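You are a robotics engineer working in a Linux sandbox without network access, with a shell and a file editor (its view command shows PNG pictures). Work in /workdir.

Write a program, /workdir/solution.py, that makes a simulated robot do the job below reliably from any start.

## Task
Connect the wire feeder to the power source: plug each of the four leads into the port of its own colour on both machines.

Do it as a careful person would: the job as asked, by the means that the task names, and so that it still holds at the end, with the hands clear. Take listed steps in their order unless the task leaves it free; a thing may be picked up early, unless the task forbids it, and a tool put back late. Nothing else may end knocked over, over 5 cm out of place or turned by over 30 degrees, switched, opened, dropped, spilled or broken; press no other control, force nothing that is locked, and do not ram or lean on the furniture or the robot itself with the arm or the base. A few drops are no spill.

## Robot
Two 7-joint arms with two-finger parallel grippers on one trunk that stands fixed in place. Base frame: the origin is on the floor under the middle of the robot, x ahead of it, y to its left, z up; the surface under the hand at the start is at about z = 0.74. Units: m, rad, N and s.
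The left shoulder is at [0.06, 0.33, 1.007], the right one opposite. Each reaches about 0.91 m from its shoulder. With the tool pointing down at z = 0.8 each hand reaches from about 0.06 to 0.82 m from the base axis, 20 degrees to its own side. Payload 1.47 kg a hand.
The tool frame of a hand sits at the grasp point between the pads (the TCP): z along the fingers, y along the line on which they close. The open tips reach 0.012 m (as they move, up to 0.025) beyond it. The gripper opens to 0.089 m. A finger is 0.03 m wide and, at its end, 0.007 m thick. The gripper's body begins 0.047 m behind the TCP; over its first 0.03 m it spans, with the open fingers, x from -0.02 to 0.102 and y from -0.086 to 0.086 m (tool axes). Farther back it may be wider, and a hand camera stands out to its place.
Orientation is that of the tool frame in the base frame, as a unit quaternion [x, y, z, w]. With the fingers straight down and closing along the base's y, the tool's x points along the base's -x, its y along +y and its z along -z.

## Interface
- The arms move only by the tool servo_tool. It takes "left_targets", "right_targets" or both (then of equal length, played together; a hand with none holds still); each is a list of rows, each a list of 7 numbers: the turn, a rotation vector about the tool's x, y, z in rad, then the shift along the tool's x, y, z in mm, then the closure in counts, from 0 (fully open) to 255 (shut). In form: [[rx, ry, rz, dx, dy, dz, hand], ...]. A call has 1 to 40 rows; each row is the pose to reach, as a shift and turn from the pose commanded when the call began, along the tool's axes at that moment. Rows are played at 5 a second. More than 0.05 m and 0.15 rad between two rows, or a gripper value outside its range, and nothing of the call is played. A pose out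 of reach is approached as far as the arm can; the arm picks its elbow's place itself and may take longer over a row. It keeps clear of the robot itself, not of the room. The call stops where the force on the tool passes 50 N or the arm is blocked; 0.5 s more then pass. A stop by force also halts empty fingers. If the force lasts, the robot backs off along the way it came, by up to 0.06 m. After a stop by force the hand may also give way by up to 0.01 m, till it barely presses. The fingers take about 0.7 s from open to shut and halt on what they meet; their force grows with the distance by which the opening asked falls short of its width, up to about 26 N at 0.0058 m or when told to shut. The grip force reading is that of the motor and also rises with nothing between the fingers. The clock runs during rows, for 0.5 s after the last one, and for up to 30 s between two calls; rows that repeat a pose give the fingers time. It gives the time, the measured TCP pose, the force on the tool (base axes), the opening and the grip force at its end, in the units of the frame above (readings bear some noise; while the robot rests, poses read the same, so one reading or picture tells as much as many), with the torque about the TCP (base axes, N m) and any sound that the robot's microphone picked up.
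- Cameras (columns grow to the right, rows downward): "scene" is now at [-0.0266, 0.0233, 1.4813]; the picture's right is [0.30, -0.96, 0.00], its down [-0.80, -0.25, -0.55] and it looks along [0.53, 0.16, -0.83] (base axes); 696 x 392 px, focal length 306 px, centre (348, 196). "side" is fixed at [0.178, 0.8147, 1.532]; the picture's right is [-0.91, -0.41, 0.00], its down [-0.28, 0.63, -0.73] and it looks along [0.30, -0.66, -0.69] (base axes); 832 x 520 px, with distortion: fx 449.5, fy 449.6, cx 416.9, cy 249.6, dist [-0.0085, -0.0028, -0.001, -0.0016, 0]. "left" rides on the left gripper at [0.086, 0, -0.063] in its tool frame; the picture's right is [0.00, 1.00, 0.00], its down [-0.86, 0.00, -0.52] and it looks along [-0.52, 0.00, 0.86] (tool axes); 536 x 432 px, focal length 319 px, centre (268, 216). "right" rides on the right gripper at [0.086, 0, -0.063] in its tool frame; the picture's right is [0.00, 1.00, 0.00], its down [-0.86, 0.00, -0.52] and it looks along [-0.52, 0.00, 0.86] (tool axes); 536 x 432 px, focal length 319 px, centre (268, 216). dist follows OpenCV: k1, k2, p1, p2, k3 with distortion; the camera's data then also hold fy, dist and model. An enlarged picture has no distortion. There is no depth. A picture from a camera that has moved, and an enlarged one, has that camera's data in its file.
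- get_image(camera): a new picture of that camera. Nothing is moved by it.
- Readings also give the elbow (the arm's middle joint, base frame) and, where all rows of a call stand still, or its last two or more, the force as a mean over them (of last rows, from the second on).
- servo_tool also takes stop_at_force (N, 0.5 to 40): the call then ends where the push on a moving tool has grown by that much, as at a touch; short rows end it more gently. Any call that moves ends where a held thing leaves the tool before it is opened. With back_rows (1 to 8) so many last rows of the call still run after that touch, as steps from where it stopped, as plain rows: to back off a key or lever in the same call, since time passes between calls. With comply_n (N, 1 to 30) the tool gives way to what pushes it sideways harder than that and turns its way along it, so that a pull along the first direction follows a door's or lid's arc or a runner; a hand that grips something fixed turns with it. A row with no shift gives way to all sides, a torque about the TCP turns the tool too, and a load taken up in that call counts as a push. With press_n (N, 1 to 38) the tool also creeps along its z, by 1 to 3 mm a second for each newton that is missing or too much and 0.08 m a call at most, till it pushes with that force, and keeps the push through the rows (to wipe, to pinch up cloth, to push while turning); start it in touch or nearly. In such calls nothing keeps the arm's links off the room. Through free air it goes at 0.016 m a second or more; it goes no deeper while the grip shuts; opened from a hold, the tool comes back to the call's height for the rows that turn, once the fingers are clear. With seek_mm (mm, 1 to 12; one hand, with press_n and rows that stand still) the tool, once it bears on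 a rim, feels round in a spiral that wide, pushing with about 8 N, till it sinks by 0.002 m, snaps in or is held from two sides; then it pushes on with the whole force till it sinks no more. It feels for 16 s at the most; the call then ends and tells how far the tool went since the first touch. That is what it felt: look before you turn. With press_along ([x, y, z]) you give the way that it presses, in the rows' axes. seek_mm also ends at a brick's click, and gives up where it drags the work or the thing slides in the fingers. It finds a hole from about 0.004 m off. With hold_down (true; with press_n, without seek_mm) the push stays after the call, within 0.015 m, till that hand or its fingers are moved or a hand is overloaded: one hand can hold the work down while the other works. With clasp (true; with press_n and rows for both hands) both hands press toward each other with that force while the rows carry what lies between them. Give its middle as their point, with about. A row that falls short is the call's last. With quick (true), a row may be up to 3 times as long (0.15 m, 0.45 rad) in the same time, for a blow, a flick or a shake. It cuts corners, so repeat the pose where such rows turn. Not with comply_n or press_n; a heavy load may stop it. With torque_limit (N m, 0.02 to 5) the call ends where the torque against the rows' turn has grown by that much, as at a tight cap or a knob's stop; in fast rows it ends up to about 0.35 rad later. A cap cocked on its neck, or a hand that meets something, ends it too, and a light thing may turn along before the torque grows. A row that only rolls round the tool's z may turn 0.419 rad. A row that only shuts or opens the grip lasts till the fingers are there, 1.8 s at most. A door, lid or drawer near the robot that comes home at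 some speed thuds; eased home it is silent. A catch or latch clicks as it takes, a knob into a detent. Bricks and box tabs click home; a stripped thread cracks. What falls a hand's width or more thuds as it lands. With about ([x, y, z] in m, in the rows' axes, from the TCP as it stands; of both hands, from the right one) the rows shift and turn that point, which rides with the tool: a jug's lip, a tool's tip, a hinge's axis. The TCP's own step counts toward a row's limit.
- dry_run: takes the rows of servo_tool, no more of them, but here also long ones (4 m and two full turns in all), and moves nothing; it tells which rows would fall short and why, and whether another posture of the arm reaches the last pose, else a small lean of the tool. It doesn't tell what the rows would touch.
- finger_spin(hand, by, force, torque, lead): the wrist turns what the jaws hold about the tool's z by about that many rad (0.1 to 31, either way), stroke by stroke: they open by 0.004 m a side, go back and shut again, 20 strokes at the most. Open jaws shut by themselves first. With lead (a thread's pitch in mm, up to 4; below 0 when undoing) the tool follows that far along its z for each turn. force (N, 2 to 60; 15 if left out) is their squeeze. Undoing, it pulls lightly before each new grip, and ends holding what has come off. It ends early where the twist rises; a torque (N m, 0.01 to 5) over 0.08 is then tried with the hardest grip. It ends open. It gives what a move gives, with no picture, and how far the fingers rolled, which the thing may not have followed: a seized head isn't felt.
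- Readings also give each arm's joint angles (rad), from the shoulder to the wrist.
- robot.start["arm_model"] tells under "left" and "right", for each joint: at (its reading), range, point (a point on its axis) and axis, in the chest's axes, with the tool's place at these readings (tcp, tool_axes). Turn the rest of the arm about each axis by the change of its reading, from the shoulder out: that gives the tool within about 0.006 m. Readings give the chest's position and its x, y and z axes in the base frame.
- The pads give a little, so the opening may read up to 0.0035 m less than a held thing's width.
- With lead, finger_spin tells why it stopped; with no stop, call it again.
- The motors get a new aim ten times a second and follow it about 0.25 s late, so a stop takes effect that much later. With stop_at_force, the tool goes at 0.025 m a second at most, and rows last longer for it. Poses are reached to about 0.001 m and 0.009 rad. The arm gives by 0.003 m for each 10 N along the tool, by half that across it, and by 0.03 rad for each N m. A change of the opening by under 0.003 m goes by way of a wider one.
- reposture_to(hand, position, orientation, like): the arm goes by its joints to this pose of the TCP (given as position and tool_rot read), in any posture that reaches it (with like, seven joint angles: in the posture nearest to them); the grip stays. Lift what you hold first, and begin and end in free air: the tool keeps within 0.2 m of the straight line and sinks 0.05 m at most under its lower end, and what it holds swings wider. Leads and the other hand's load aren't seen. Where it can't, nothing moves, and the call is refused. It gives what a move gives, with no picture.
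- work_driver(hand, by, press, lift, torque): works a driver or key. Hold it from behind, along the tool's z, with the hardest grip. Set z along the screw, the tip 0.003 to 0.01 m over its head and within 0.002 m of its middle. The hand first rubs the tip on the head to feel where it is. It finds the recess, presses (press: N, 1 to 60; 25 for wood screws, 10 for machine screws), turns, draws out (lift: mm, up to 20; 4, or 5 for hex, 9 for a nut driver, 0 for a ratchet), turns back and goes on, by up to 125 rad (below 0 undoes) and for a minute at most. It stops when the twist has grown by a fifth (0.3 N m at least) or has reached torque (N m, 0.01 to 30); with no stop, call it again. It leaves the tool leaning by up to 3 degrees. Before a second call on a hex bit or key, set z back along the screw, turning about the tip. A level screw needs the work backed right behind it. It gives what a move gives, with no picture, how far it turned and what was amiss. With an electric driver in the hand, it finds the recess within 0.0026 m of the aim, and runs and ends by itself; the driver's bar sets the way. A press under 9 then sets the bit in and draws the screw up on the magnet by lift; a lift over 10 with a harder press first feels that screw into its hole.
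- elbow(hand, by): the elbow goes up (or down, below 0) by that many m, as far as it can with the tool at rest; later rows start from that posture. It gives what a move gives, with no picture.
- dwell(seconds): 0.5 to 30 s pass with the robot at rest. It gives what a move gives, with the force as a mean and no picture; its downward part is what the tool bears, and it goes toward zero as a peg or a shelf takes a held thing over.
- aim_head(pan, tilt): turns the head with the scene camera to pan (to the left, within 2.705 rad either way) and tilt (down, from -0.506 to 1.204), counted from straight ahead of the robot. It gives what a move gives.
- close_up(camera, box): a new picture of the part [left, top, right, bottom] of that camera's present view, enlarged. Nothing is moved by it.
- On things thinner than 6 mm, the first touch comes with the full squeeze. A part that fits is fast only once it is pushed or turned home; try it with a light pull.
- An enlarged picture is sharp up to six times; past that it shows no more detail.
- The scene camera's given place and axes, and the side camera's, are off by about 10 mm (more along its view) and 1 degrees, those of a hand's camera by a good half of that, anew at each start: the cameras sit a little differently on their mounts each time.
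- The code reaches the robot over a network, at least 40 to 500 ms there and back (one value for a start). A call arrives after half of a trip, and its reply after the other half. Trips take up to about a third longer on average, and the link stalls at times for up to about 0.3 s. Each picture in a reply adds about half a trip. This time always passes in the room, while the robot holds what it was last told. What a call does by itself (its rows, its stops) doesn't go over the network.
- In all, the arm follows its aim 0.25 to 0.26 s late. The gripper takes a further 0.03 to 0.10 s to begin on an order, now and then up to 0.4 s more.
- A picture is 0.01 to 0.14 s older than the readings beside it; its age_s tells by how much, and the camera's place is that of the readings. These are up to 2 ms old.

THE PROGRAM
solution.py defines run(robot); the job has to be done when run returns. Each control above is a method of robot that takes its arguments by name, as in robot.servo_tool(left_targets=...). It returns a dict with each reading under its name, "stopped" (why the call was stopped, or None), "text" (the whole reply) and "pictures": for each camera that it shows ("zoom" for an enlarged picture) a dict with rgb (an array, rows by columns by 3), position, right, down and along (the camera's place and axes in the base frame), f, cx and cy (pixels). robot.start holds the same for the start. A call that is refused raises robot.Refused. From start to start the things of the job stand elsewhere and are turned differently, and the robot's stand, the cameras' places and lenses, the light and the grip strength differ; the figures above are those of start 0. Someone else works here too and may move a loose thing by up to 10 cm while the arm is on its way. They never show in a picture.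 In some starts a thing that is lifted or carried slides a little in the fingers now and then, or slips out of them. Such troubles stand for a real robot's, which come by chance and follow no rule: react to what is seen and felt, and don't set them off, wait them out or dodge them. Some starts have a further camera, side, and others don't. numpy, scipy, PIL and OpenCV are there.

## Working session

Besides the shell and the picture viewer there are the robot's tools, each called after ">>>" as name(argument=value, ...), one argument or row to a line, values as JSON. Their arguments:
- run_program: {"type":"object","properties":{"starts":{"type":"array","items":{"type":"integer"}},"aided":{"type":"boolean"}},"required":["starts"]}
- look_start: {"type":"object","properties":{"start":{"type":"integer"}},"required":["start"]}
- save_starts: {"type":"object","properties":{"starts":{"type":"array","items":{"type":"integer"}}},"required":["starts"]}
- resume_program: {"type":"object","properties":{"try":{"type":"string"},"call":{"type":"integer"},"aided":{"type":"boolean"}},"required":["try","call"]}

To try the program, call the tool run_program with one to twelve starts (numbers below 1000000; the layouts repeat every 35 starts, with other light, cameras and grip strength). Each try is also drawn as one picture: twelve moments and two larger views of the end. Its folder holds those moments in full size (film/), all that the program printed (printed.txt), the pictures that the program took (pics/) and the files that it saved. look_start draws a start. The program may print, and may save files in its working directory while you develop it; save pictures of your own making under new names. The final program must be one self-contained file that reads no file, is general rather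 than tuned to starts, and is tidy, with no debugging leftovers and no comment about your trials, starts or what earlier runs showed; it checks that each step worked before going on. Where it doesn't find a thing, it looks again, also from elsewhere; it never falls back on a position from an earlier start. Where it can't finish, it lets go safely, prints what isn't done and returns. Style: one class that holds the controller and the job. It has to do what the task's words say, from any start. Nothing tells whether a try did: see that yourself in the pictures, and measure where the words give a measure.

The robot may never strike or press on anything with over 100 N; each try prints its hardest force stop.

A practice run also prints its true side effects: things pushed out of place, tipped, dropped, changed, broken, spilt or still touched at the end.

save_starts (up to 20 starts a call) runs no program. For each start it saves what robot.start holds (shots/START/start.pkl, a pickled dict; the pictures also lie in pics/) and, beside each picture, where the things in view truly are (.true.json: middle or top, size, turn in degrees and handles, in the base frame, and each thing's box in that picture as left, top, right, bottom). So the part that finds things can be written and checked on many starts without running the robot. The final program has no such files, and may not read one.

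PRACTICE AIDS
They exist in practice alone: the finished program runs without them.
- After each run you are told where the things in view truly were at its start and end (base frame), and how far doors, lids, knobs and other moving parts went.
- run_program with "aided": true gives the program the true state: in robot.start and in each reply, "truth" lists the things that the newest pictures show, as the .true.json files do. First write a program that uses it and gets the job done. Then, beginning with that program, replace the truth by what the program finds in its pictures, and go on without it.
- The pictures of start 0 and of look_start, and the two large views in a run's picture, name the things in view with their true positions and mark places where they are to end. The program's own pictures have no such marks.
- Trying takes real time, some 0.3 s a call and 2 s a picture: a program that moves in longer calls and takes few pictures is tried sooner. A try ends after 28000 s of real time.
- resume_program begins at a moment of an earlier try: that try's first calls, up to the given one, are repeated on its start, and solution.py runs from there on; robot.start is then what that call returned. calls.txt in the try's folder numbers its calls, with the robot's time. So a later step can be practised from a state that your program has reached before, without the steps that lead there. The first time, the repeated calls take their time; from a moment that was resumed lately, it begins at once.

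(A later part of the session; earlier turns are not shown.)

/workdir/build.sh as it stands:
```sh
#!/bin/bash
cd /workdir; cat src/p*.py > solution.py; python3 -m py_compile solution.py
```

```bash
cd /workdir && cat src/p6_plan.py src/p7_act.py src/p8_job.py src/p9_dev.py
```

```text
    # ------------------------------------------------------------------ planning

    @property
    def middle(self):
        return np.mean([machine.middle for machine in self.machines], axis=0)

    def survey_pose(self, hand, back=0.13, aside=0.28, height=0.44):
        axes = hand_axes(0.0, 0.26)
        eye = np.array([self.middle[0] - back, self.middle[1] + aside * HANDS[hand], self.table + height])
        return eye - axes @ CAMERA_PLACE, axes

    def survey(self, *viewpoint):
        """A chart of the table in front of the machines, from both hands held high."""
        for hand in HANDS:
            pose = self.survey_pose(hand, *viewpoint)
            if max(self.apart(pose, self.aim[hand])) > 0.01:
                self.withdraw(hand, pose)
        views = [self.look(hand) for hand in HANDS]
        self.keep('survey', views)  # DEV
        return self.chart(views, self.middle - (0.15, 0.0, 0.0), np.array([0.36, 0.72]), 0.00125)

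    def errands(self, chart):
        """Each loose plug in a chart with the machine that it goes to, in the order in which to take them."""
        errands = []
        for colour in COLOURS:
            waiting = [machine for machine in self.machines if colour not in machine.plugged]
            plugs = self.find_plugs(chart, colour)[:len(waiting)]
            pairings = [list(zip(plugs, machines)) for machines in itertools.permutations(waiting)]
            errands += min(pairings, key=lambda pairs: sum(
                np.sum((plug.place - self.port(machine, colour)) ** 2) for plug, machine in pairs))

        def rank(errand):
            plug, machine = errand
            begun = any(plug.colour in each.plugged for each in self.machines)
            crowded = self.plug_grasp(chart, plug, LEANS[0]).clutter > 0
            return (self.machine_distance(plug.place) - 0.15 * begun + 0.1 * crowded + 0.3 * max(0.7 - plug.score, 0)
                    + 0.05 * self.setbacks[plug.colour, id(machine)])

        return sorted(errands, key=rank)

    def grasp(self, chart, spot, radius, yaw, lean, roll=0.0):
        """A grasp of a round thing on the table, with the fingertips' lowest corner beside a spot on it.

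        Its clutter is the area, in square mm, of the leads that lie where the fingers would come down.
        """
        axes, opening = hand_axes(yaw, lean, roll), 2 * (radius + PLAY)
        tips = np.array([(x, y * (opening / 2 + 0.007), HEEL[2]) for x in (HEEL[0], -HEEL[0]) for y in (1, -1)])
        place = np.append(spot[:2], 0.0) - axes @ (HEEL * (np.clip(lean / 0.5, -1, 1), 0, 1))
        place[2] = self.table + 0.001 - (tips @ axes[2]).min()
        along = np.arange(-0.017, 0.011 if lean > 0.6 else 0.02, 0.001)
        across = np.arange(radius + 0.003, radius + PLAY + 0.0095, 0.001)
        flanks = self.read(chart, chart.lead, self.spread(spot, yaw, along, np.concatenate([across, -across])))
        return Record(pose=(place, axes), opening=opening, radius=radius, yaw=yaw, lean=lean,
                      hover=(place + 0.045 * UP - 0.03 * np.sin(lean) * heading(yaw), axes),
                      clutter=max(np.sum(flanks > 0.6) - 12, 0))

    def plug_grasp(self, chart, plug, lean):
        """The leaning grasp that leaves a plug's nose free, and how the plug then sits in the hand."""
        heel = plug.place + heading(plug.yaw) * (BARREL_HALF - FREE_NOSE + 2 * HEEL[0] * np.cos(lean))
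        grasp = self.grasp(chart, heel, BARREL_RADIUS[plug.colour], plug.yaw, lean)
        grasp.held = Record(colour=plug.colour, lean=lean,
                            tip=grasp.pose[1].T @ (plug.place + PIN_TIP * heading(plug.yaw) - grasp.pose[0]))
        return grasp

    def port_pose(self, machine, held, gap, lift=0.0):
        """The tool's pose that has the tip of the held plug's pin a gap in front of its port."""
        axes = hand_axes(machine.yaw, held.lean)
        return self.port(machine, held.colour) - gap * heading(machine.yaw) + lift * UP - axes @ held.tip, axes

    def approach_path(self, hand, hover):
        """From high up to a pose, turning on the way and coming down on it from above."""
        return [(np.append(hover[0][:2], max(hover[0][2], self.table + height)), hover[1])
                for height in (next((height for height in (0.12, 0.2) if self.path_clearance(
                    [self.aim[hand], (np.append(hover[0][:2], self.table + height), hover[1])], WIDE) > 0.02), 0.31), 0.0)]

    def carry_path(self, start, machine, held):
        """From the table to before a port, clear of the machines and over the plugs in them; else None."""
        lifted = (start[0] + 0.06 * UP, start[1])
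        stage = self.port_pose(machine, held, STAGE_GAP, 0.025)
        halfway = self.subdivide([lifted, stage], 0.501 * self.apart(lifted, stage)[0], np.pi)[0]
        for detour in (0.0, 0.04, 0.08, 0.13, 0.18):
            path = [lifted, (halfway[0] + 0.01 * UP - detour * heading(machine.yaw), halfway[1]), stage]
            if self.path_clearance(path, 0.018, held.tip) > 0.012:
                return path
        return None

    def hands_for(self, places):
        """The hands in the order in which to try them, each after the other one has made room for it."""
        side = np.mean([place[1] for place in places]) - self.middle[1] / 2
        for hand, other in sorted(itertools.permutations(HANDS), key=lambda pair: -HANDS[pair[0]] * side):
            if min(HANDS[hand] * (place[1] - self.aim[other][0][1]) for place in places) < 0.27:
                self.withdraw(other, self.park_pose(other))
            yield hand

    def plug_plans(self, chart, plug, machine, margin=0.012):
        """Grasps from which a plug can go straight to its port, each with the poses that follow."""
        for lean in LEANS:
            grasp = self.plug_grasp(chart, plug, lean)
            if self.path_clearance([grasp.hover, grasp.pose], grasp.opening) > margin:
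                path = self.carry_path(grasp.pose, machine, grasp.held)
                if path is not None:
                    yield grasp, [grasp.pose, *path, self.port_pose(machine, grasp.held, -PIN_LENGTH)]

    def shift_grasps(self, chart, plug):
        """Steep grasps of a plug or of its cable that keep clear of the machines, the best first."""
        spots = [(0.0, plug.place, plug.yaw, BARREL_RADIUS[plug.colour])]
        spots += [(*point, CABLE_RADIUS[plug.colour]) for point in self.follow_cable(chart, plug)[1:]]
        grasps = []
        for (length, spot, yaw, radius), turn, lean, roll in itertools.product(
                spots, (0.0, np.pi), (0.0, 0.3, -0.3), (0.0, 0.2, -0.2)):
            if abs(wrap(yaw + turn)) < 2.2:
                grasp = self.grasp(chart, spot, radius, wrap(yaw + turn), lean, roll)
                grasp.spot = spot
                grasp.cost = (length + 0.04 * (length > 0) + 0.005 * grasp.clutter + 0.05 * abs(lean)
                              + 0.5 * abs(roll) + 0.01 * abs(grasp.yaw))
                grasps.append(grasp)
        return (grasp for grasp in sorted(grasps, key=lambda grasp: grasp.cost)
                if self.path_clearance([grasp.hover, grasp.pose], grasp.opening) > 0.008)

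    def resting_places(self, chart, plug, machine):
        """Places on bare table from where a plug could go straight to its port, the nearest first."""
        own = ndimage.maximum_filter(chart.like[plug.colour], int(0.012 / chart.cell)) > 0.5
        others = np.max([layer for colour, layer in chart.like.items() if colour != plug.colour], axis=0) > 0.7
        room = chart.cell * ndimage.distance_transform_edt((chart.bare > 0) | (own & ~others))
        anchors = [self.port(each, plug.colour) - 0.06 * heading(each.yaw)
                   for each in self.machines if plug.colour in each.plugged]
        cable = self.follow_cable(chart, plug)
        root = cable[-1][1] if len(cable) > 10 else (plug.place - 0.2 * heading(plug.yaw))[:2]
        steps = np.arange(-0.3, 0.301, 0.015)
        places = self.spread(plug.place, 0.0, steps, steps).reshape(-1, 2)
        travel = np.linalg.norm(places - plug.place[:2], axis=1)
        choices = []
        for yaw in np.arange(-1.75, 1.76, 0.25):
            way = heading(yaw)[:2]
            space = np.min([self.read(chart, room, places + along * way) for along in (-0.02, 0.0, 0.02)], axis=0)
            fits = (space > 0.02) & (travel > 0.03) & (places[:, 0] > 0.28)
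            for anchor in anchors:
                fits &= np.linalg.norm(places - 0.04 * way - anchor[:2], axis=1) < CABLE_LENGTH - 0.08
            bend = np.abs(wrap(np.arctan2(*(places - root).T[::-1]) - yaw))
            cost = (travel + 0.07 * bend + 0.02 * abs(wrap(yaw - plug.yaw)) + 0.02 * abs(yaw)
                    + 4 * np.maximum(0.04 - space, 0) + 0.3 * np.linalg.norm(places - machine.middle[:2], axis=1))
            choices += [(cost[k], places[k], yaw) for k in np.flatnonzero(fits)]
        offered = []
        for _, place, yaw in sorted(choices, key=lambda choice: choice[0]):
            rest = Record(colour=plug.colour, place=np.append(place, plug.place[2]), yaw=yaw)
            if (self.machine_distance(rest.place) > 0.08 and all(np.linalg.norm(place - old) > 0.04 for old in offered)
                    and any(self.plug_plans(chart, rest, machine, 0.04))):
                offered.append(place)
                yield rest

    # ------------------------------------------------------------------ handling

    def holding(self, hand, radius):
        return max(2 * radius - 0.0045, 0.0015) < self.readings[hand + "_grip_width"] < 2 * radius + 0.003

    def come_over(self, hand, grasp):
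        """Bring a hand over a grasp, and chart what lies under it; None if it didn't get there."""
        self.opening[hand] = grasp.opening
        near = self.apart(self.aim[hand], grasp.hover)[0] < 0.12
        if not self.move(hand, *([grasp.hover] if near else self.approach_path(hand, grasp.hover)), rest=3):
            return None
        views = [self.look(hand)]
        self.keep('hover', views)  # DEV
        return self.chart(views, grasp.pose[0], np.array([0.15, 0.15]), 0.0006)

    def close_on(self, hand, grasp):
        """Lower the open fingers round a thing and shut them. Tells whether they hold it."""
        place, axes = grasp.pose
        self.move(hand, (place + 0.02 * UP, axes), step=0.015, rest=0)
        if self.move(hand, (place + 0.006 * UP, axes), grasp.pose, step=0.002, stop_at_force=5):
            self.settle(hand, grasp.pose)
        else:
            self.move(hand, self.shifted(hand, 0.001 * UP))
        if self.pose(hand)[0][2] - place[2] > 0.012:
            return False
        self.set_opening(hand, 0.0)
        return self.holding(hand, grasp.radius)

    def let_go(self, hand, opening, shift):
        self.set_opening(hand, opening)
        self.move(hand, self.shifted(hand, shift), step=0.012, rest=0)

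    def put_down(self, hand, pose, opening):
        """Lay what a hand holds on the table, with the tool at this pose, and leave it there."""
        self.move(hand, (pose[0] + 0.05 * UP, pose[1]), (pose[0] + 0.02 * UP, pose[1]), step=0.02, turn=0.1, rest=0)
        self.move(hand, self.shifted(hand, (pose[0][2] + 0.001 - self.aim[hand][0][2]) * UP), step=0.003, stop_at_force=4)
        self.let_go(hand, opening, 0.04 * UP)

    def pick_plug(self, hand, plug, machine, grasp):
        """Look at a plug from close by, following it if it has moved, and take it. Gives the grasp, or None."""
        for _ in range(3):
            chart = self.come_over(hand, grasp)
            shown = self.find_plugs(chart, plug.colour) if chart else []
            if not shown:
                self.log('not seen from hover')  # DEV
                return None
            plug = min(shown, key=lambda each: np.linalg.norm(each.place - plug.place))
            planned, grasp = grasp, self.plug_grasp(chart, plug, grasp.lean)
            self.log('hover', plug.colour, plug.place, plug.yaw, plug.parts, 'clutter', grasp.clutter, 'moved', *self.apart(planned.pose, grasp.pose))  # DEV
            if self.path_clearance([self.aim[hand], grasp.hover, grasp.pose], grasp.opening) < 0.006:
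                return None
            distance, angle = self.apart(planned.pose, grasp.pose)
            if distance < 0.015 and angle < 0.25:
                if grasp.clutter > 25 + 40 * self.setbacks[plug.colour, id(machine)]:
                    return None
                if self.close_on(hand, grasp):
                    place, axes = self.pose(hand)
                    grasp.held.tip = axes.T @ (plug.place + PIN_TIP * heading(plug.yaw) - place) * (1, 0, 1)
                    return grasp
                self.let_go(hand, max(grasp.opening, self.readings[hand + "_grip_width"] + 0.006), 0.04 * UP)
                return None
            if angle > 1.0 or not self.reaches(hand, grasp.hover, grasp.pose):
                return None
        return None

    def measure_hold(self, hand, held):
        self.inhand(hand, held)  # DEV
        return self.holding(hand, BARREL_RADIUS[held.colour])

    def depth(self, hand, machine, held):
        """How far the tip of the held plug's pin is behind the panel."""
        place, axes = self.pose(hand)
        return (place + axes @ held.tip - machine.middle) @ heading(machine.yaw)

    def push_home(self, hand, machine, force, seek):
        """Feel for the hole and push. Tells whether the plug was heard to snap in."""
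        inward = self.aim[hand][1].T @ heading(machine.yaw)
        self.move(hand, self.aim[hand], rest=4, press_n=force, seek_mm=seek, press_along=inward.tolist())
        return self.heard("snap") or self.heard("click")

    def resists_pull(self, hand, machine):
        """Try a plug with a light pull."""
        inward, seated = heading(machine.yaw), self.pose(hand)
        self.move(hand, self.shifted(hand, -0.0035 * inward), step=0.0007, rest=2, stop_at_force=9)
        pull, came = self.force(hand) @ inward, (seated[0] - self.pose(hand)[0]) @ inward
        self.log('pull', pull, 'came', came)  # DEV
        firm = came < 0.002 and (pull > 2.0 or bool(self.readings["stopped"]))
        self.move(hand, (seated[0], self.aim[hand][1]), step=0.002, rest=0)
        return firm

    def insert(self, hand, machine, held):
        """From before the port, push the held plug home. Tells whether it is fast."""
        for force, seek in ((20, 4), (26, 7), (32, 10)):
            if not self.measure_hold(hand, held):
                return False
            near = self.port_pose(machine, held, 0.004)
            self.move(hand, self.port_pose(machine, held, 0.012), near, step=0.008, stop_at_force=8)
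            self.settle(hand, near)
            self.inhand(hand, held)  # DEV
            self.move(hand, self.shifted(hand, 0.018 * heading(machine.yaw)), step=0.0015, stop_at_force=4)
            snapped = self.heard("snap")
            self.log('touch depth', self.depth(hand, machine, held))  # DEV
            snapped |= self.push_home(hand, machine, force, seek)
            self.log('pushed depth', self.depth(hand, machine, held), snapped)  # DEV
            if not self.holding(hand, BARREL_RADIUS[held.colour]):
                return snapped
            if (snapped or self.depth(hand, machine, held) > 0.008) and self.resists_pull(hand, machine):
                return True
            self.move(hand, self.shifted(hand, -(self.depth(hand, machine, held) + 0.02) * heading(machine.yaw)),
                      step=0.004, stop_at_force=15)
        return False

    def deliver(self, hand, plug, machine, grasp):
        """Take a plug from the table to its port. Tells whether it is fast in it."""
        grasp = self.pick_plug(hand, plug, machine, grasp)
        if grasp is None:
            return False
        self.inhand(hand, grasp.held)  # DEV
        path = self.carry_path(self.aim[hand], machine, grasp.held)
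        if path and self.move(hand, *path, step=0.02, turn=0.1, rest=2) and self.insert(hand, machine, grasp.held):
            self.let_go(hand, grasp.opening + 0.004, 0.045 * UP - 0.025 * heading(machine.yaw))
            return True
        if self.readings[hand + "_grip_width"] > 0.002:
            if path and self.apart(self.aim[hand], path[-1])[0] < 0.06:
                self.move(hand, *path[::-1], step=0.02, turn=0.1, rest=0)
            self.put_down(hand, grasp.pose, grasp.opening)
        else:
            self.let_go(hand, grasp.opening, 0.04 * UP - 0.02 * heading(machine.yaw))
        return False

    def plug_in(self, chart, plug, machine):
        """Plug in a loose plug if a hand can take it as it lies. Tells whether that was tried."""
        plans = [plan for plan in self.plug_plans(chart, plug, machine) if not plan[0].clutter]
        self.log('plans', len(plans), 'clutter', self.plug_grasp(chart, plug, LEANS[0]).clutter)  # DEV
        for hand in self.hands_for([plug.place, self.port(machine, plug.colour)]) if plans else ():
            for grasp, path in plans:
                if self.reaches(hand, *self.approach_path(hand, grasp.hover), *path):
                    self.log('deliver', hand, 'lean', grasp.lean)  # DEV
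                    if self.deliver(hand, plug, machine, grasp):
                        machine.plugged.add(plug.colour)
                    return True
        return False

    def lay_out(self, chart, plug, machine):
        """Move a plug that lies badly to a better place, by itself or by its cable. Tells whether that was tried."""
        rests = list(itertools.islice(self.resting_places(chart, plug, machine), 4))
        grasps = list(itertools.islice(self.shift_grasps(chart, plug), 40))
        for hand in self.hands_for([plug.place, *(rest.place for rest in rests[:1])]):
            for grasp, rest in itertools.product(grasps[::4], rests):
                swing = Rotation.from_euler("z", wrap(rest.yaw - plug.yaw)).as_matrix()
                goal = (rest.place + swing @ (grasp.pose[0] - plug.place), swing @ grasp.pose[1])
                path = [grasp.pose, (grasp.pose[0] + 0.04 * UP, grasp.pose[1]), (goal[0] + 0.05 * UP, goal[1]), goal]
                if (self.path_clearance(path, grasp.opening) > 0.006
                        and self.reaches(hand, *self.approach_path(hand, grasp.hover), *path)):
                    self.log('lay out', hand, 'spot', grasp.spot, 'r', grasp.radius, 'lean', grasp.lean, 'cost', grasp.cost, 'clutter', grasp.clutter, 'to', rest.place, rest.yaw)  # DEV
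                    self.opening[hand] = grasp.opening
                    if self.move(hand, *self.approach_path(hand, grasp.hover)):
                        if self.close_on(hand, grasp) and self.move(hand, path[1], step=0.015, rest=0):
                            self.put_down(hand, goal, grasp.opening)
                        else:
                            self.let_go(hand, max(grasp.opening, self.readings[hand + "_grip_width"] + 0.006), 0.04 * UP)
                    return True
        return False

    # ----------------------------------------------------------------------- job

    def open_ports(self):
        return [(machine, colour) for machine in self.machines for colour in COLOURS if colour not in machine.plugged]

    def advance(self):
        """Look over the table, from elsewhere if need be, and deal with one plug. Tells whether there was one."""
        for viewpoint in SURVEYS:
            chart = self.survey(*viewpoint)
            errands = self.errands(chart)
            self.log('errands', *[f"{p.colour}({p.place[0]:.3f},{p.place[1]:.3f},{np.degrees(p.yaw):.0f},{p.score:.2f})" for p, m in errands])  # DEV
            for plug, machine in errands:
                key = plug.colour, id(machine)
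                ways = (self.plug_in, self.lay_out)
                if any(way(chart, plug, machine) for way in (ways[::-1] if self.setbacks[key] % 4 == 3 else ways)):
                    self.setbacks[key] += plug.colour not in machine.plugged
                    self.log('=== ', plug.colour, 'IN' if plug.colour in machine.plugged else 'not in')  # DEV
                    return True
        return False

    def run(self):
        if not self.measure_machines():
            print("Not done: the two machines and their ports could not be located; no lead is plugged in.")
            return
        for _ in range(20):
            if not self.open_ports() or not self.advance():
                break
        for hand in HANDS:
            self.withdraw(hand, self.park_pose(hand))
        self.finish()  # DEV

    # DEVBEGIN
    count = 0
    truth = []

    def log(self, *a):
        with open('log.txt', 'a') as f:
            print(f"[{self.readings['clock']}]", *[np.round(x, 4).tolist() if isinstance(x, (np.ndarray, float, np.floating)) else x for x in a], file=f)

    def trace(self, hand, goal, options):
        r = self.readings
        extra = [l[:110] for l in r['text'].split('\n') if not l.startswith(('left_', 'right_', 'chest', 'head pan', 'clock', 'left j', 'right j'))]
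        d, a = self.apart(goal, self.pose(hand))
        self.log('   .', hand[0], r[hand + '_position'], f'err {1000 * d:.1f} {a:.3f} F', r[hand + '_contact_force'], 'w', r[hand + '_grip_width'], 'q', np.round(r[hand + '_joint angles'], 1), *extra)

    def keep(self, name, views, **more):
        import pickle, copy
        self.count += 1
        small = []
        for v in views:
            v = copy.copy(v); v.gains = self.gains[v.camera]
            v.rgb = cv2.imencode('.png', np.rint(v.rgb / v.gains).clip(0, 255).astype(np.uint8))[1]; small.append(v)
        pickle.dump(dict(views=small, machines=self.machines, mount=self.mount, table=self.table, truth=self.truth, clock=self.readings['clock'], **more), open(f'k{self.count:03d}_{name}.pkl', 'wb'))
        self.log('kept', self.count, name)

    def inhand(self, hand, held):
        v = self.look(hand, [178, 205, 358, 350])
        place, axes = self.pose(hand)
        self.keep('inhand', [v], held=held)
        T = [t for t in self.truth if t['name'] == held.colour + ' plug']
        if T:
            t = min(T, key=lambda t: np.linalg.norm(t['centre'] - place))
            way = axes @ np.array([np.cos(held.lean), 0, np.sin(held.lean)])
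            e = np.array(t['centre']) - (place + axes @ held.tip - 0.027 * way)
            self.log('INHAND true-assumed mm: along %.1f across %.1f up %.1f' % (1000 * e @ way, 1000 * e @ axes[:, 1], 1000 * e[2]), 'tilt', t['tilt'], 'yaw', t['yaw'], 'assumed rise %.1f' % np.degrees(np.arcsin(way[2])))

    def finish(self):
        self.readings = self.robot.aim_head(pan=0.1, tilt=0.88)
        self.look('scene', [230, 130, 466, 263])
        print('open', [c for m, c in self.open_ports()], 'setbacks', {k[0]: v for k, v in self.setbacks.items() if v})
        print('ports', [(c, np.round(self.port(m, c) - 0.0125 * heading(m.yaw), 3).tolist()) for c in COLOURS for m in self.machines], file=open('log.txt', 'a'))
    # DEVEND


def run(robot):
    LeadPlugger(robot).run()
```

```bash
cd /workdir && ls runs runs/007_start7 runs/007_start7/pics && cut -c1-330 runs/007_start7/log.txt | tail -40; cat my/vis.py; cat my/tile.py
```

```text
runs:
003_start0
004_start0
005_start0
006_start19
006_start28
006_start32
007_start7

runs/007_start7:
calls.txt
film
film.png
k001_survey.pkl
log.txt
pics
printed.txt
solution.py

runs/007_start7/pics:
000_left.json
000_left.png
000_right.json
000_right.png
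000_scene.json
000_scene.png
000_side.json
000_side.png
007_zoom.json
007_zoom.png
011_left.json
011_left.png
014_left.json
014_left.png
018_left.json
018_left.png
027_right.json
027_right.png
031_right.json
031_right.png
035_right.json
035_right.png
038_right.json
038_right.png
042_right.json
042_right.png
052_left.json
052_left.png
053_right.json
053_right.png
[4.4]    . l [0.3298, 0.4602, 1.1396] err 0.5 0.001 F [-0.2, 0.0, 0.2] w 0.0888 q [-0.1, -0.8, -0.2, 2.2, -0.1, 1.4, -0.3]
[9.1]    . r [0.3298, -0.4598, 1.14] err 0.3 0.002 F [0.0, 0.6, 0.2] w 0.0889 q [-0.2, -0.8, -0.2, 2.2, -0.0, 1.4, -0.4]
[14.0]    . l [0.3582, 0.1688, 1.0087] err 0.6 0.001 F [-0.3, 0.1, -0.2] w 0.0888 q [0.0, -1.1, 0.7, 2.9, 0.3, 0.7, 0.5]
[17.3]    . l [0.3948, 0.0685, 0.9022] err 2.6 0.007 F [-0.1, -0.2, -0.3] w 0.0888 q [-0.6, -0.9, 1.6, 2.4, -0.2, 0.8, 1.6]
[20.3]    . l [0.4319, 0.1754, 0.8751] err 2.3 0.005 F [0.3, -0.2, 0.2] w 0.0888 q [-0.7, -1.4, 1.6, 2.9, -0.6, -0.2, 2.3]
[20.3]   dry left 2 left hand would fall short: row 1, 2 (row 1: the arm would meet the robot's body; short by 0.007 m and 0.087 rad; another posture of the arm reaches the last pose)
[20.3] station skipped left 0.0 0.88 0.0927
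[20.3]   dry left 2 left hand would fall short: row 1, 2 (row 1: the arm would meet the robot's body; short by 0.079 m and 0.471 rad; another posture of the arm reaches the last pose)
[20.3] station skipped left -0.55 1.05 0.0927
[22.6]    . l [0.4334, 0.1764, 1.0487] err 1.3 0.006 F [0.1, -0.7, 0.1] w 0.0888 q [-0.3, -1.0, 0.8, 2.9, -0.8, 0.2, 1.8]
[27.3]    . l [0.3304, 0.4601, 1.14] err 0.4 0.005 F [1.0, 0.3, 0.9] w 0.0888 q [-0.1, -0.8, -0.2, 2.3, -0.1, 1.4, -0.3]
[31.0]    . r [0.3967, -0.0766, 1.0085] err 1.0 0.004 F [-0.1, 0.1, 0.2] w 0.0889 q [-0.3, -0.9, 1.1, 2.5, 0.4, 0.7, 0.7]
[34.1]    . r [0.4361, 0.0408, 0.9041] err 0.6 0.003 F [0.3, 0.0, 0.0] w 0.0889 q [-1.0, -1.2, 1.8, 1.8, 0.2, 1.1, 1.4]
[36.9]    . r [0.4647, -0.0639, 0.8758] err 1.5 0.001 F [0.0, -0.2, 0.1] w 0.0889 q [-0.8, -1.3, 1.8, 2.5, -0.1, 0.2, 1.9]
[39.7]    . r [0.4479, -0.0999, 0.8529] err 1.2 0.002 F [-0.7, -0.3, 0.0] w 0.0889 q [-0.9, -0.8, 1.6, 2.8, -0.4, -0.3, 1.4]
[42.8]    . r [0.448, -0.2248, 0.9181] err 1.5 0.003 F [-0.6, -0.7, 0.8] w 0.0889 q [-1.9, -0.7, 1.7, 2.9, -1.0, -1.5, 0.8]
[44.6]    . r [0.4475, -0.2241, 1.0499] err 0.4 0.003 F [-0.2, 0.0, 0.6] w 0.0889 q [-1.4, -0.7, 0.9, 2.7, -1.4, -1.3, 1.3]
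[50.4]    . r [0.3298, -0.4598, 1.14] err 0.3 0.004 F [-0.1, -0.3, -0.6] w 0.0889 q [-0.1, -0.8, -0.2, 2.2, -0.1, 1.4, -0.3]
[50.4] calib 54 rms px 0.1329 x [0.0045, 0.0011, 0.0092, 0.0069, -0.0059, -0.0016, 0.0026, -0.0051, -0.0107, 0.0022, 0.0056, -0.0002, 0.7406, 0.5751, 0.2004, -0.0468, 0.6119, -0.1164, -0.052] sd [0.0002, 0.0003, 0.0002, 0.0007, 0.0005, 0.0004, 0.0002, 0.0002, 0.0002, 0.0004, 0.0003, 0.0004, 0.0001, 0.0001, 0.0001, 0.0007, 0.0001
[53.9]    . l [0.3967, 0.3222, 1.0974] err 0.3 0.007 F [-0.5, 0.0, 0.2] w 0.0888 q [-0.4, -0.7, 0.3, 2.3, 0.3, 1.3, -0.2]
[57.6]    . r [0.3966, -0.2386, 1.0979] err 0.7 0.004 F [0.1, 0.0, 0.1] w 0.0889 q [0.4, -0.6, -0.1, 2.3, -0.1, 1.2, 0.4]
[57.6] kept 1 survey
[57.6] errands red(0.551,0.420,86,0.93) red(0.509,-0.179,-94,0.93) black(0.464,0.340,89,0.79) black(0.446,-0.259,-93,0.81) yellow(0.418,0.241,87,0.91) blue(0.364,0.246,86,0.90) yellow(0.385,-0.359,-93,0.90) blue(0.329,-0.353,-94,0.91)
[57.6] plans 0 clutter 0
import numpy as np, cv2
COL={'red':(0,0,255),'yellow':(0,220,255),'blue':(255,80,0),'black':(0,0,0)}
def draw(chart,plugs=(),cables=()):
    im=np.where((chart.room>0)[...,None],np.array([190,200,210.]),np.array([130,130,130.]))
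    for c in COL: a=chart.like[c][...,None]; im=im*(1-a)+a*np.array(COL[c])
    im=np.ascontiguousarray(im[::-1,::-1].astype(np.uint8)); H,W=im.shape[:2]
    px=lambda p:(int(W-1-(p[1]-chart.origin[1])/chart.cell),int(H-1-(p[0]-chart.origin[0])/chart.cell))
    for p in plugs:
        u=np.array([np.cos(p.yaw),np.sin(p.yaw),0])
        cv2.arrowedLine(im,px(p.place),px(p.place+0.04*u),(0,160,0),1); q=px(p.place)
        cv2.putText(im,'%.2f'%p.score,(q[0]-10,q[1]-12),0,0.4,(120,0,120),1)
    for c in cables:
        for _,p,_ in c: cv2.circle(im,px(p),1,(255,255,255),-1)
    return im
import sys,cv2,numpy as np
out=sys.argv[1]; cols=int(sys.argv[2]); fs=sys.argv[3:]
ims=[cv2.imread(f) for f in fs]
for im,f in zip(ims,fs): cv2.putText(im,f.split('/')[-1][:-4],(5,18),0,0.55,(0,255,255),1)
H=max(i.shape[0] for i in ims);W=max(i.shape[1] for i in ims)
ims=[cv2.copyMakeBorder(i,0,H-i.shape[0],0,W-i.shape[1],0) for i in ims]
while len(ims)%cols: ims.append(np.zeros_like(ims[0]))
im=np.vstack([np.hstack(ims[i:i+cols]) for i in range(0,len(ims),cols)])
if im.shape[1]>1700:
    k=1700/im.shape[1]; im=cv2.resize(im,None,fx=k,fy=k,interpolation=cv2.INTER_AREA)
cv2.imwrite(out,im)
```

```bash
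cd /workdir && sed -i 's/root = cable\[-1\]\[1\] if len(cable) > 10 else (plug.place - 0.2 \* heading(plug.yaw))\[:2\]/root = (cable[-1][1] if len(cable) > 10 else plug.place - 0.2 * heading(plug.yaw))[:2]/' src/p6_plan.py && sed -i 's/chart.room/chart.bare/' my/vis.py && ./build.sh
```

```text
(no output)
```

>>> run_program(
  starts=[7],
  aided=true,
)

```text
start 7: the program ran to its end; ended at 549 s after 309 calls; force stops 0; side effects: none; picture: runs/008_start7/film.png
truly, at the start (base frame, m): blue water hose middle [0.345, -0.053, 0.744]; blue plug middle [0.363, 0.249, 0.747], turned -3.0 degrees; blue plug middle [0.328, -0.354, 0.747], turned 177.0 degrees; yellow gas hose middle [0.402, -0.058, 0.743]; yellow plug middle [0.417, 0.243, 0.747], turned -3.0 degrees; yellow plug middle [0.385, -0.36, 0.747], turned 177.0 degrees; black power cable middle [0.456, 0.04, 0.744]; black plug middle [0.462, 0.342, 0.749], turned -2.0 degrees; black plug middle [0.445, -0.261, 0.749], turned 178.0 degrees; red return hose middle [0.531, 0.12, 0.744]; red plug middle [0.549, 0.421, 0.747], turned -4.0 degrees; red plug middle [0.508, -0.181, 0.747], turned 176.0 degrees
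truly, at the end (base frame, m): blue water hose middle [0.454, 0.049, 0.764]; blue plug middle [0.563, 0.233, 0.79], turned -92.0 degrees; blue plug middle [0.597, -0.147, 0.79], turned -93.0 degrees; yellow gas hose middle [0.426, 0.042, 0.765]; yellow plug middle [0.557, 0.105, 0.79], turned -93.0 degrees; yellow plug middle [0.603, -0.02, 0.79], turned -93.0 degrees; black power cable middle [0.458, 0.108, 0.762]; black plug middle [0.565, 0.297, 0.79], turned -92.0 degrees; black plug middle [0.6, -0.083, 0.79], turned -94.0 degrees; red return hose middle [0.464, -0.025, 0.763]; red plug middle [0.56, 0.169, 0.79], turned -92.0 degrees; red plug middle [0.594, -0.211, 0.79], turned -93.0 degrees
truly, parts that move: white sample box lid flap turns from 90 (shut) to 0 (open) degrees: 0 at the start, 0 to 0 on the way, 0 at the end; white sample box left lid wing turns from 90 (shut) to 0 (open) degrees: 0 at the start, 0 to 0 on the way, 0 at the end; white sample box lid turns from 90 (shut) to 0 (open) degrees: 0 at the start, 0 to 0 on the way, 0 at the end
open [] setbacks {'red': 1}
```

View /workdir/runs/008_start7/film.png

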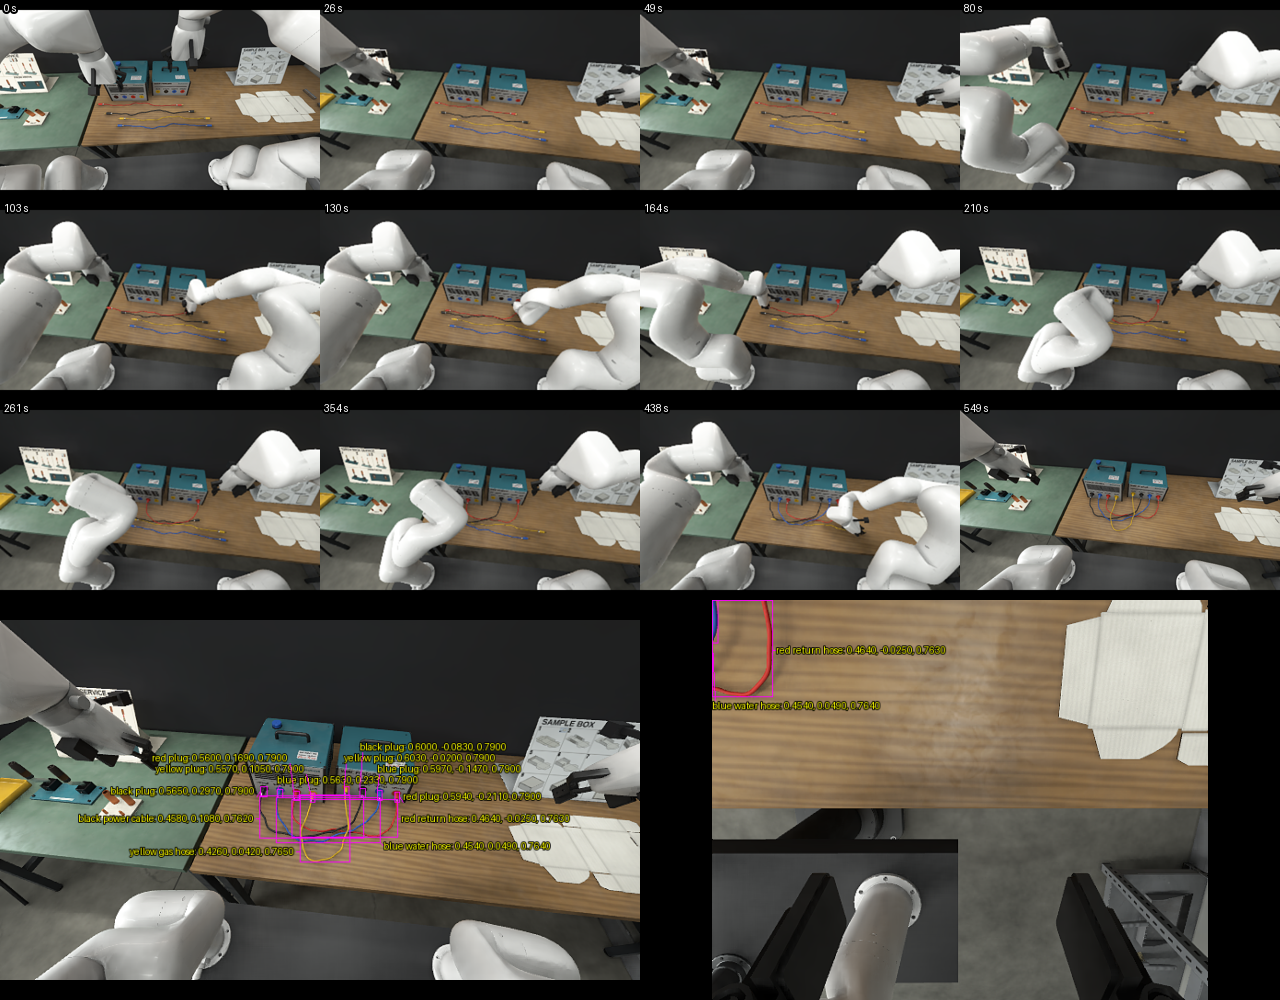

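```bash
cd /workdir && grep -v '^\[[0-9.]*\]    \.' runs/008_start7/log.txt | cut -c1-260 | tail -n +6
```

```text
[57.0] kept 1 survey
[57.0] errands red(0.551,0.420,86,0.92) red(0.508,-0.179,-94,0.93) black(0.464,0.340,88,0.78) black(0.446,-0.260,-92,0.80) yellow(0.418,0.241,87,0.92) blue(0.364,0.246,87,0.90) yellow(0.385,-0.359,-93,0.91) blue(0.328,-0.353,-94,0.91)
[57.0] plans 0 clutter 0
[57.0] lay out left spot [0.5506, 0.42, 0.7484] r 0.0075 lean 0.0 cost 0.015 clutter 0 to [0.5206, 0.405, 0.7484] 0.75
[78.1] ===  red not in
[84.0] kept 2 survey
[84.0] errands red(0.515,-0.164,-85,0.94) black(0.445,-0.260,-91,0.79) yellow(0.418,0.241,87,0.91) red(0.495,0.437,85,0.93) blue(0.364,0.246,87,0.90) black(0.464,0.340,89,0.79) yellow(0.385,-0.359,-94,0.91) blue(0.328,-0.353,-94,0.91)
[84.0] plans 0 clutter 0
[84.0] lay out right spot [0.5146, -0.1637, 0.7484] r 0.0075 lean 0.0 cost 0.0149 clutter 0 to [0.5146, -0.1337, 0.7484] -1.25
[104.2] ===  red not in
[110.4] kept 3 survey
[110.4] errands red(0.516,-0.134,-73,0.93) black(0.446,-0.259,-93,0.79) yellow(0.418,0.241,87,0.91) red(0.494,0.457,85,0.73) blue(0.364,0.246,87,0.91) black(0.464,0.340,89,0.82) yellow(0.385,-0.359,-93,0.89) blue(0.329,-0.353,-94,0.92)
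[110.4] plans 3 clutter 0
[110.4] deliver right lean 0.96
[115.6] kept 4 hover
[115.6] hover red [0.5158, -0.1354, 0.7484] -1.2658 [0.97, 0.99, 0.0, 1.0, 0.0, 0.59, 0.0] clutter 0 moved 0.0014 0.0061
[122.2] kept 5 inhand
[122.2] INHAND true-assumed mm: along -1.4 across -0.1 up -1.4 tilt 90 yaw -162.0 assumed rise -0.0
[127.0] kept 6 inhand
[127.0] INHAND true-assumed mm: along -1.7 across -0.1 up -1.5 tilt 90 yaw -94.0 assumed rise 0.2
[129.9] kept 7 inhand
[129.9] INHAND true-assumed mm: along -1.0 across 0.4 up -1.1 tilt 90 yaw -94.0 assumed rise 0.2
[132.6] touch depth 0.0057
[136.6] pushed depth 0.0154 True
[138.9] pull 6.4855 came 0.0002
[143.2] ===  red IN
[148.8] kept 8 survey
[148.8] errands red(0.487,0.310,87,0.92) black(0.446,-0.259,-93,0.81) yellow(0.418,0.241,87,0.91) blue(0.364,0.246,87,0.90) black(0.464,0.340,90,0.77) yellow(0.385,-0.359,-93,0.90) blue(0.329,-0.353,-93,0.91)
[148.8] plans 0 clutter 0
[148.8] lay out left spot [0.4875, 0.3097, 0.7484] r 0.0075 lean 0.0 cost 0.0262 clutter 2 to [0.4875, 0.2647, 0.7484] 1.25
[171.0] ===  red not in
[177.6] kept 9 survey
[177.6] errands red(0.489,0.265,72,0.93) black(0.459,0.341,90,0.83) black(0.446,-0.259,-93,0.80) yellow(0.418,0.241,87,0.92) blue(0.364,0.246,87,0.90) yellow(0.385,-0.359,-93,0.91) blue(0.329,-0.353,-93,0.91)
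[177.6] plans 3 clutter 0
[177.6] deliver left lean 0.96
[182.9] kept 10 hover
[182.9] hover red [0.4886, 0.2671, 0.7484] 1.2391 [0.96, 0.99, 0.0, 0.45, 0.0, 0.58, 0.0] clutter 0 moved 0.0019 0.0143
[191.7] kept 11 inhand
[191.7] INHAND true-assumed mm: along -1.9 across -0.3 up -0.4 tilt 88 yaw -20.0 assumed rise 0.1
[196.5] kept 12 inhand
[196.5] INHAND true-assumed mm: along -2.1 across 0.1 up -0.0 tilt 88 yaw -93.0 assumed rise 0.0
[201.6] kept 13 inhand
[201.6] INHAND true-assumed mm: along -2.0 across 0.2 up -0.6 tilt 88 yaw -93.0 assumed rise 0.0
[204.4] touch depth 0.0063
[209.8] pushed depth 0.0146 True
[212.1] pull 6.5832 came 0.0001
[216.4] ===  red IN
[222.2] kept 14 survey
[222.2] errands black(0.459,0.341,90,0.80) black(0.446,-0.259,-93,0.81) yellow(0.418,0.241,86,0.91) blue(0.364,0.246,87,0.90) yellow(0.385,-0.359,-93,0.91) blue(0.329,-0.353,-93,0.91)
[222.2] plans 3 clutter 0
[222.2] deliver left lean 0.96
[227.9] kept 15 hover
[227.9] hover black [0.4579, 0.3425, 0.7499] 1.571 [0.85, 0.91, 0.1, 1.0, 0.0, 0.55, 0.0] clutter 0 moved 0.0019 0.0008
[236.7] kept 16 inhand
[236.7] INHAND true-assumed mm: along -0.5 across 0.2 up -0.9 tilt 90 yaw 0.0 assumed rise 0.0
[242.5] kept 17 inhand
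[242.5] INHAND true-assumed mm: along -1.0 across 0.4 up -0.9 tilt 90 yaw -92.0 assumed rise 0.1
[248.0] kept 18 inhand
[248.0] INHAND true-assumed mm: along -0.5 across -0.1 up -1.3 tilt 90 yaw -93.0 assumed rise 0.1
[250.8] touch depth 0.0045
[254.4] pushed depth 0.0138 True
[256.7] pull 5.7793 came 0.0001
[261.1] ===  black IN
[268.1] kept 19 survey
[268.1] errands black(0.457,-0.199,-77,0.82) blue(0.364,0.246,87,0.89) yellow(0.385,-0.359,-93,0.91) blue(0.329,-0.353,-93,0.91)
[268.1] plans 1 clutter 9
[268.1] deliver right lean 1.06
[273.7] kept 20 hover
[273.7] hover black [0.4571, -0.2015, 0.7499] -1.3478 [0.95, 0.96, 0.0, 1.0, 0.0, 0.49, 0.0] clutter 0 moved 0.0022 0.002
[281.4] kept 21 inhand
[281.4] INHAND true-assumed mm: along -2.5 across 0.3 up -0.9 tilt 92 yaw -166.0 assumed rise 0.0
[286.2] kept 22 inhand
[286.2] INHAND true-assumed mm: along -2.1 across -0.1 up -0.6 tilt 92 yaw -92.0 assumed rise -0.2
[290.5] kept 23 inhand
[290.5] INHAND true-assumed mm: along -1.9 across 0.4 up -0.5 tilt 92 yaw -93.0 assumed rise -0.2
[293.3] touch depth 0.0062
[297.3] pushed depth 0.0156 True
[299.6] pull 4.9134 came 0.0001
[303.9] ===  black IN
[309.7] kept 24 survey
[309.7] errands blue(0.364,0.246,87,0.90) yellow(0.385,-0.359,-93,0.90) blue(0.329,-0.353,-94,0.91)
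[309.7] plans 3 clutter 0
[309.7] deliver left lean 0.96
[315.3] kept 25 hover
[315.3] hover blue [0.3629, 0.2475, 0.7484] 1.5132 [0.96, 0.97, 0.0, 1.0, 0.0, 0.53, 0.0] clutter 0 moved 0.0017 0.0019
[324.4] kept 26 inhand
[324.4] INHAND true-assumed mm: along -0.5 across -0.1 up -0.3 tilt 90 yaw -3.0 assumed rise 0.1
[329.6] kept 27 inhand
[329.6] INHAND true-assumed mm: along -0.9 across 0.0 up -1.0 tilt 90 yaw -92.0 assumed rise 0.0
[333.6] kept 28 inhand
[333.6] INHAND true-assumed mm: along -0.6 across -0.2 up -0.7 tilt 90 yaw -92.0 assumed rise 0.0
[335.9] touch depth 0.0018
[353.8] pushed depth 0.0122 False
[356.1] pull -0.4225 came 0.0001
[359.0] kept 29 inhand
[359.0] INHAND true-assumed mm: along -1.5 across 0.0 up -1.1 tilt 87 yaw -92.0 assumed rise -0.4
[363.1] kept 30 inhand
[363.1] INHAND true-assumed mm: along -1.7 across 0.1 up -0.9 tilt 88 yaw -93.0 assumed rise 0.4
[366.1] touch depth 0.005
[370.4] pushed depth 0.0145 True
[372.6] pull 6.1694 came 0.0001
[376.9] ===  blue IN
[382.6] kept 31 survey
[382.6] errands blue(0.328,-0.239,-90,0.87) yellow(0.385,-0.359,-93,0.90)
[382.6] plans 3 clutter 0
[382.6] deliver right lean 0.96
[388.2] kept 32 hover
[388.2] hover blue [0.3274, -0.2408, 0.7484] -1.5703 [0.96, 0.98, 0.0, 0.9, 0.0, 0.81, 0.0] clutter 0 moved 0.0016 0.0016
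[397.4] kept 33 inhand
[397.4] INHAND true-assumed mm: along -0.8 across 0.4 up -0.3 tilt 90 yaw -180.0 assumed rise 0.1
[402.6] kept 34 inhand
[402.6] INHAND true-assumed mm: along -1.4 across -0.2 up -0.4 tilt 91 yaw -93.0 assumed rise 0.3
[408.1] kept 35 inhand
[408.1] INHAND true-assumed mm: along -1.2 across -0.1 up -0.5 tilt 91 yaw -93.0 assumed rise 0.3
[410.9] touch depth 0.0053
[414.8] pushed depth 0.0149 True
[417.1] pull 4.635 came 0.0001
[421.8] ===  blue IN
[427.1] kept 36 survey
[427.1] errands yellow(0.386,-0.359,-93,0.90)
[427.1] plans 3 clutter 0
[427.1] deliver right lean 0.96
[432.9] kept 37 hover
[432.9] hover yellow [0.385, -0.3591, 0.7479] -1.622 [0.96, 0.99, 0.0, 1.0, 0.0, 0.69, 0.0] clutter 0 moved 0.0007 0.0071
[441.6] kept 38 inhand
[441.6] INHAND true-assumed mm: along -1.1 across -0.4 up -0.9 tilt 90 yaw 177.0 assumed rise 0.0
[447.4] kept 39 inhand
[447.4] INHAND true-assumed mm: along -0.7 across 0.4 up -1.2 tilt 90 yaw -94.0 assumed rise 0.0
[452.5] kept 40 inhand
[452.5] INHAND true-assumed mm: along -1.1 across 0.2 up -1.2 tilt 90 yaw -94.0 assumed rise -0.1
[455.5] touch depth 0.0069
[473.0] pushed depth 0.0131 False
[475.3] pull 0.7748 came 0.0002
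[478.1] kept 41 inhand
[478.1] INHAND true-assumed mm: along -2.2 across -0.3 up -1.2 tilt 86 yaw -91.0 assumed rise -0.1
[479.6] kept 42 inhand
[479.6] INHAND true-assumed mm: along -2.2 across -0.3 up -1.1 tilt 86 yaw -91.0 assumed rise -0.2
[481.2] touch depth 0.0125
[488.4] pushed depth 0.0158 True
[490.7] pull 4.5926 came 0.0001
[495.1] ===  yellow IN
[500.7] kept 43 survey
[500.7] errands yellow(0.436,0.429,67,0.85)
[500.7] plans 3 clutter 0
[500.7] deliver left lean 0.96
[506.0] kept 44 hover
[506.0] hover yellow [0.4354, 0.4293, 0.7479] 1.1552 [0.93, 0.99, 0.0, 1.0, 0.0, 0.62, 0.0] clutter 0 moved 0.0013 0.0117
[513.8] kept 45 inhand
[513.8] INHAND true-assumed mm: along -1.1 across 0.4 up -0.9 tilt 90 yaw -24.0 assumed rise -0.1
[519.2] kept 46 inhand
[519.2] INHAND true-assumed mm: along -1.1 across -0.0 up -0.6 tilt 90 yaw -93.0 assumed rise 0.1
[524.6] kept 47 inhand
[524.6] INHAND true-assumed mm: along -1.5 across 0.8 up -0.0 tilt 90 yaw -93.0 assumed rise 0.2
[527.6] touch depth 0.0051
[531.5] pushed depth 0.0145 True
[533.8] pull 7.5578 came 0.0002
[538.1] ===  yellow IN
ports [('red', [0.561, 0.169, 0.791]), ('red', [0.594, -0.212, 0.791]), ('yellow', [0.558, 0.105, 0.791]), ('yellow', [0.604, -0.02, 0.791]), ('blue', [0.564, 0.233, 0.791]), ('blue', [0.598, -0.148, 0.791]), ('black', [0.567, 0.297, 0.791]), ('black', [0.601,
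```

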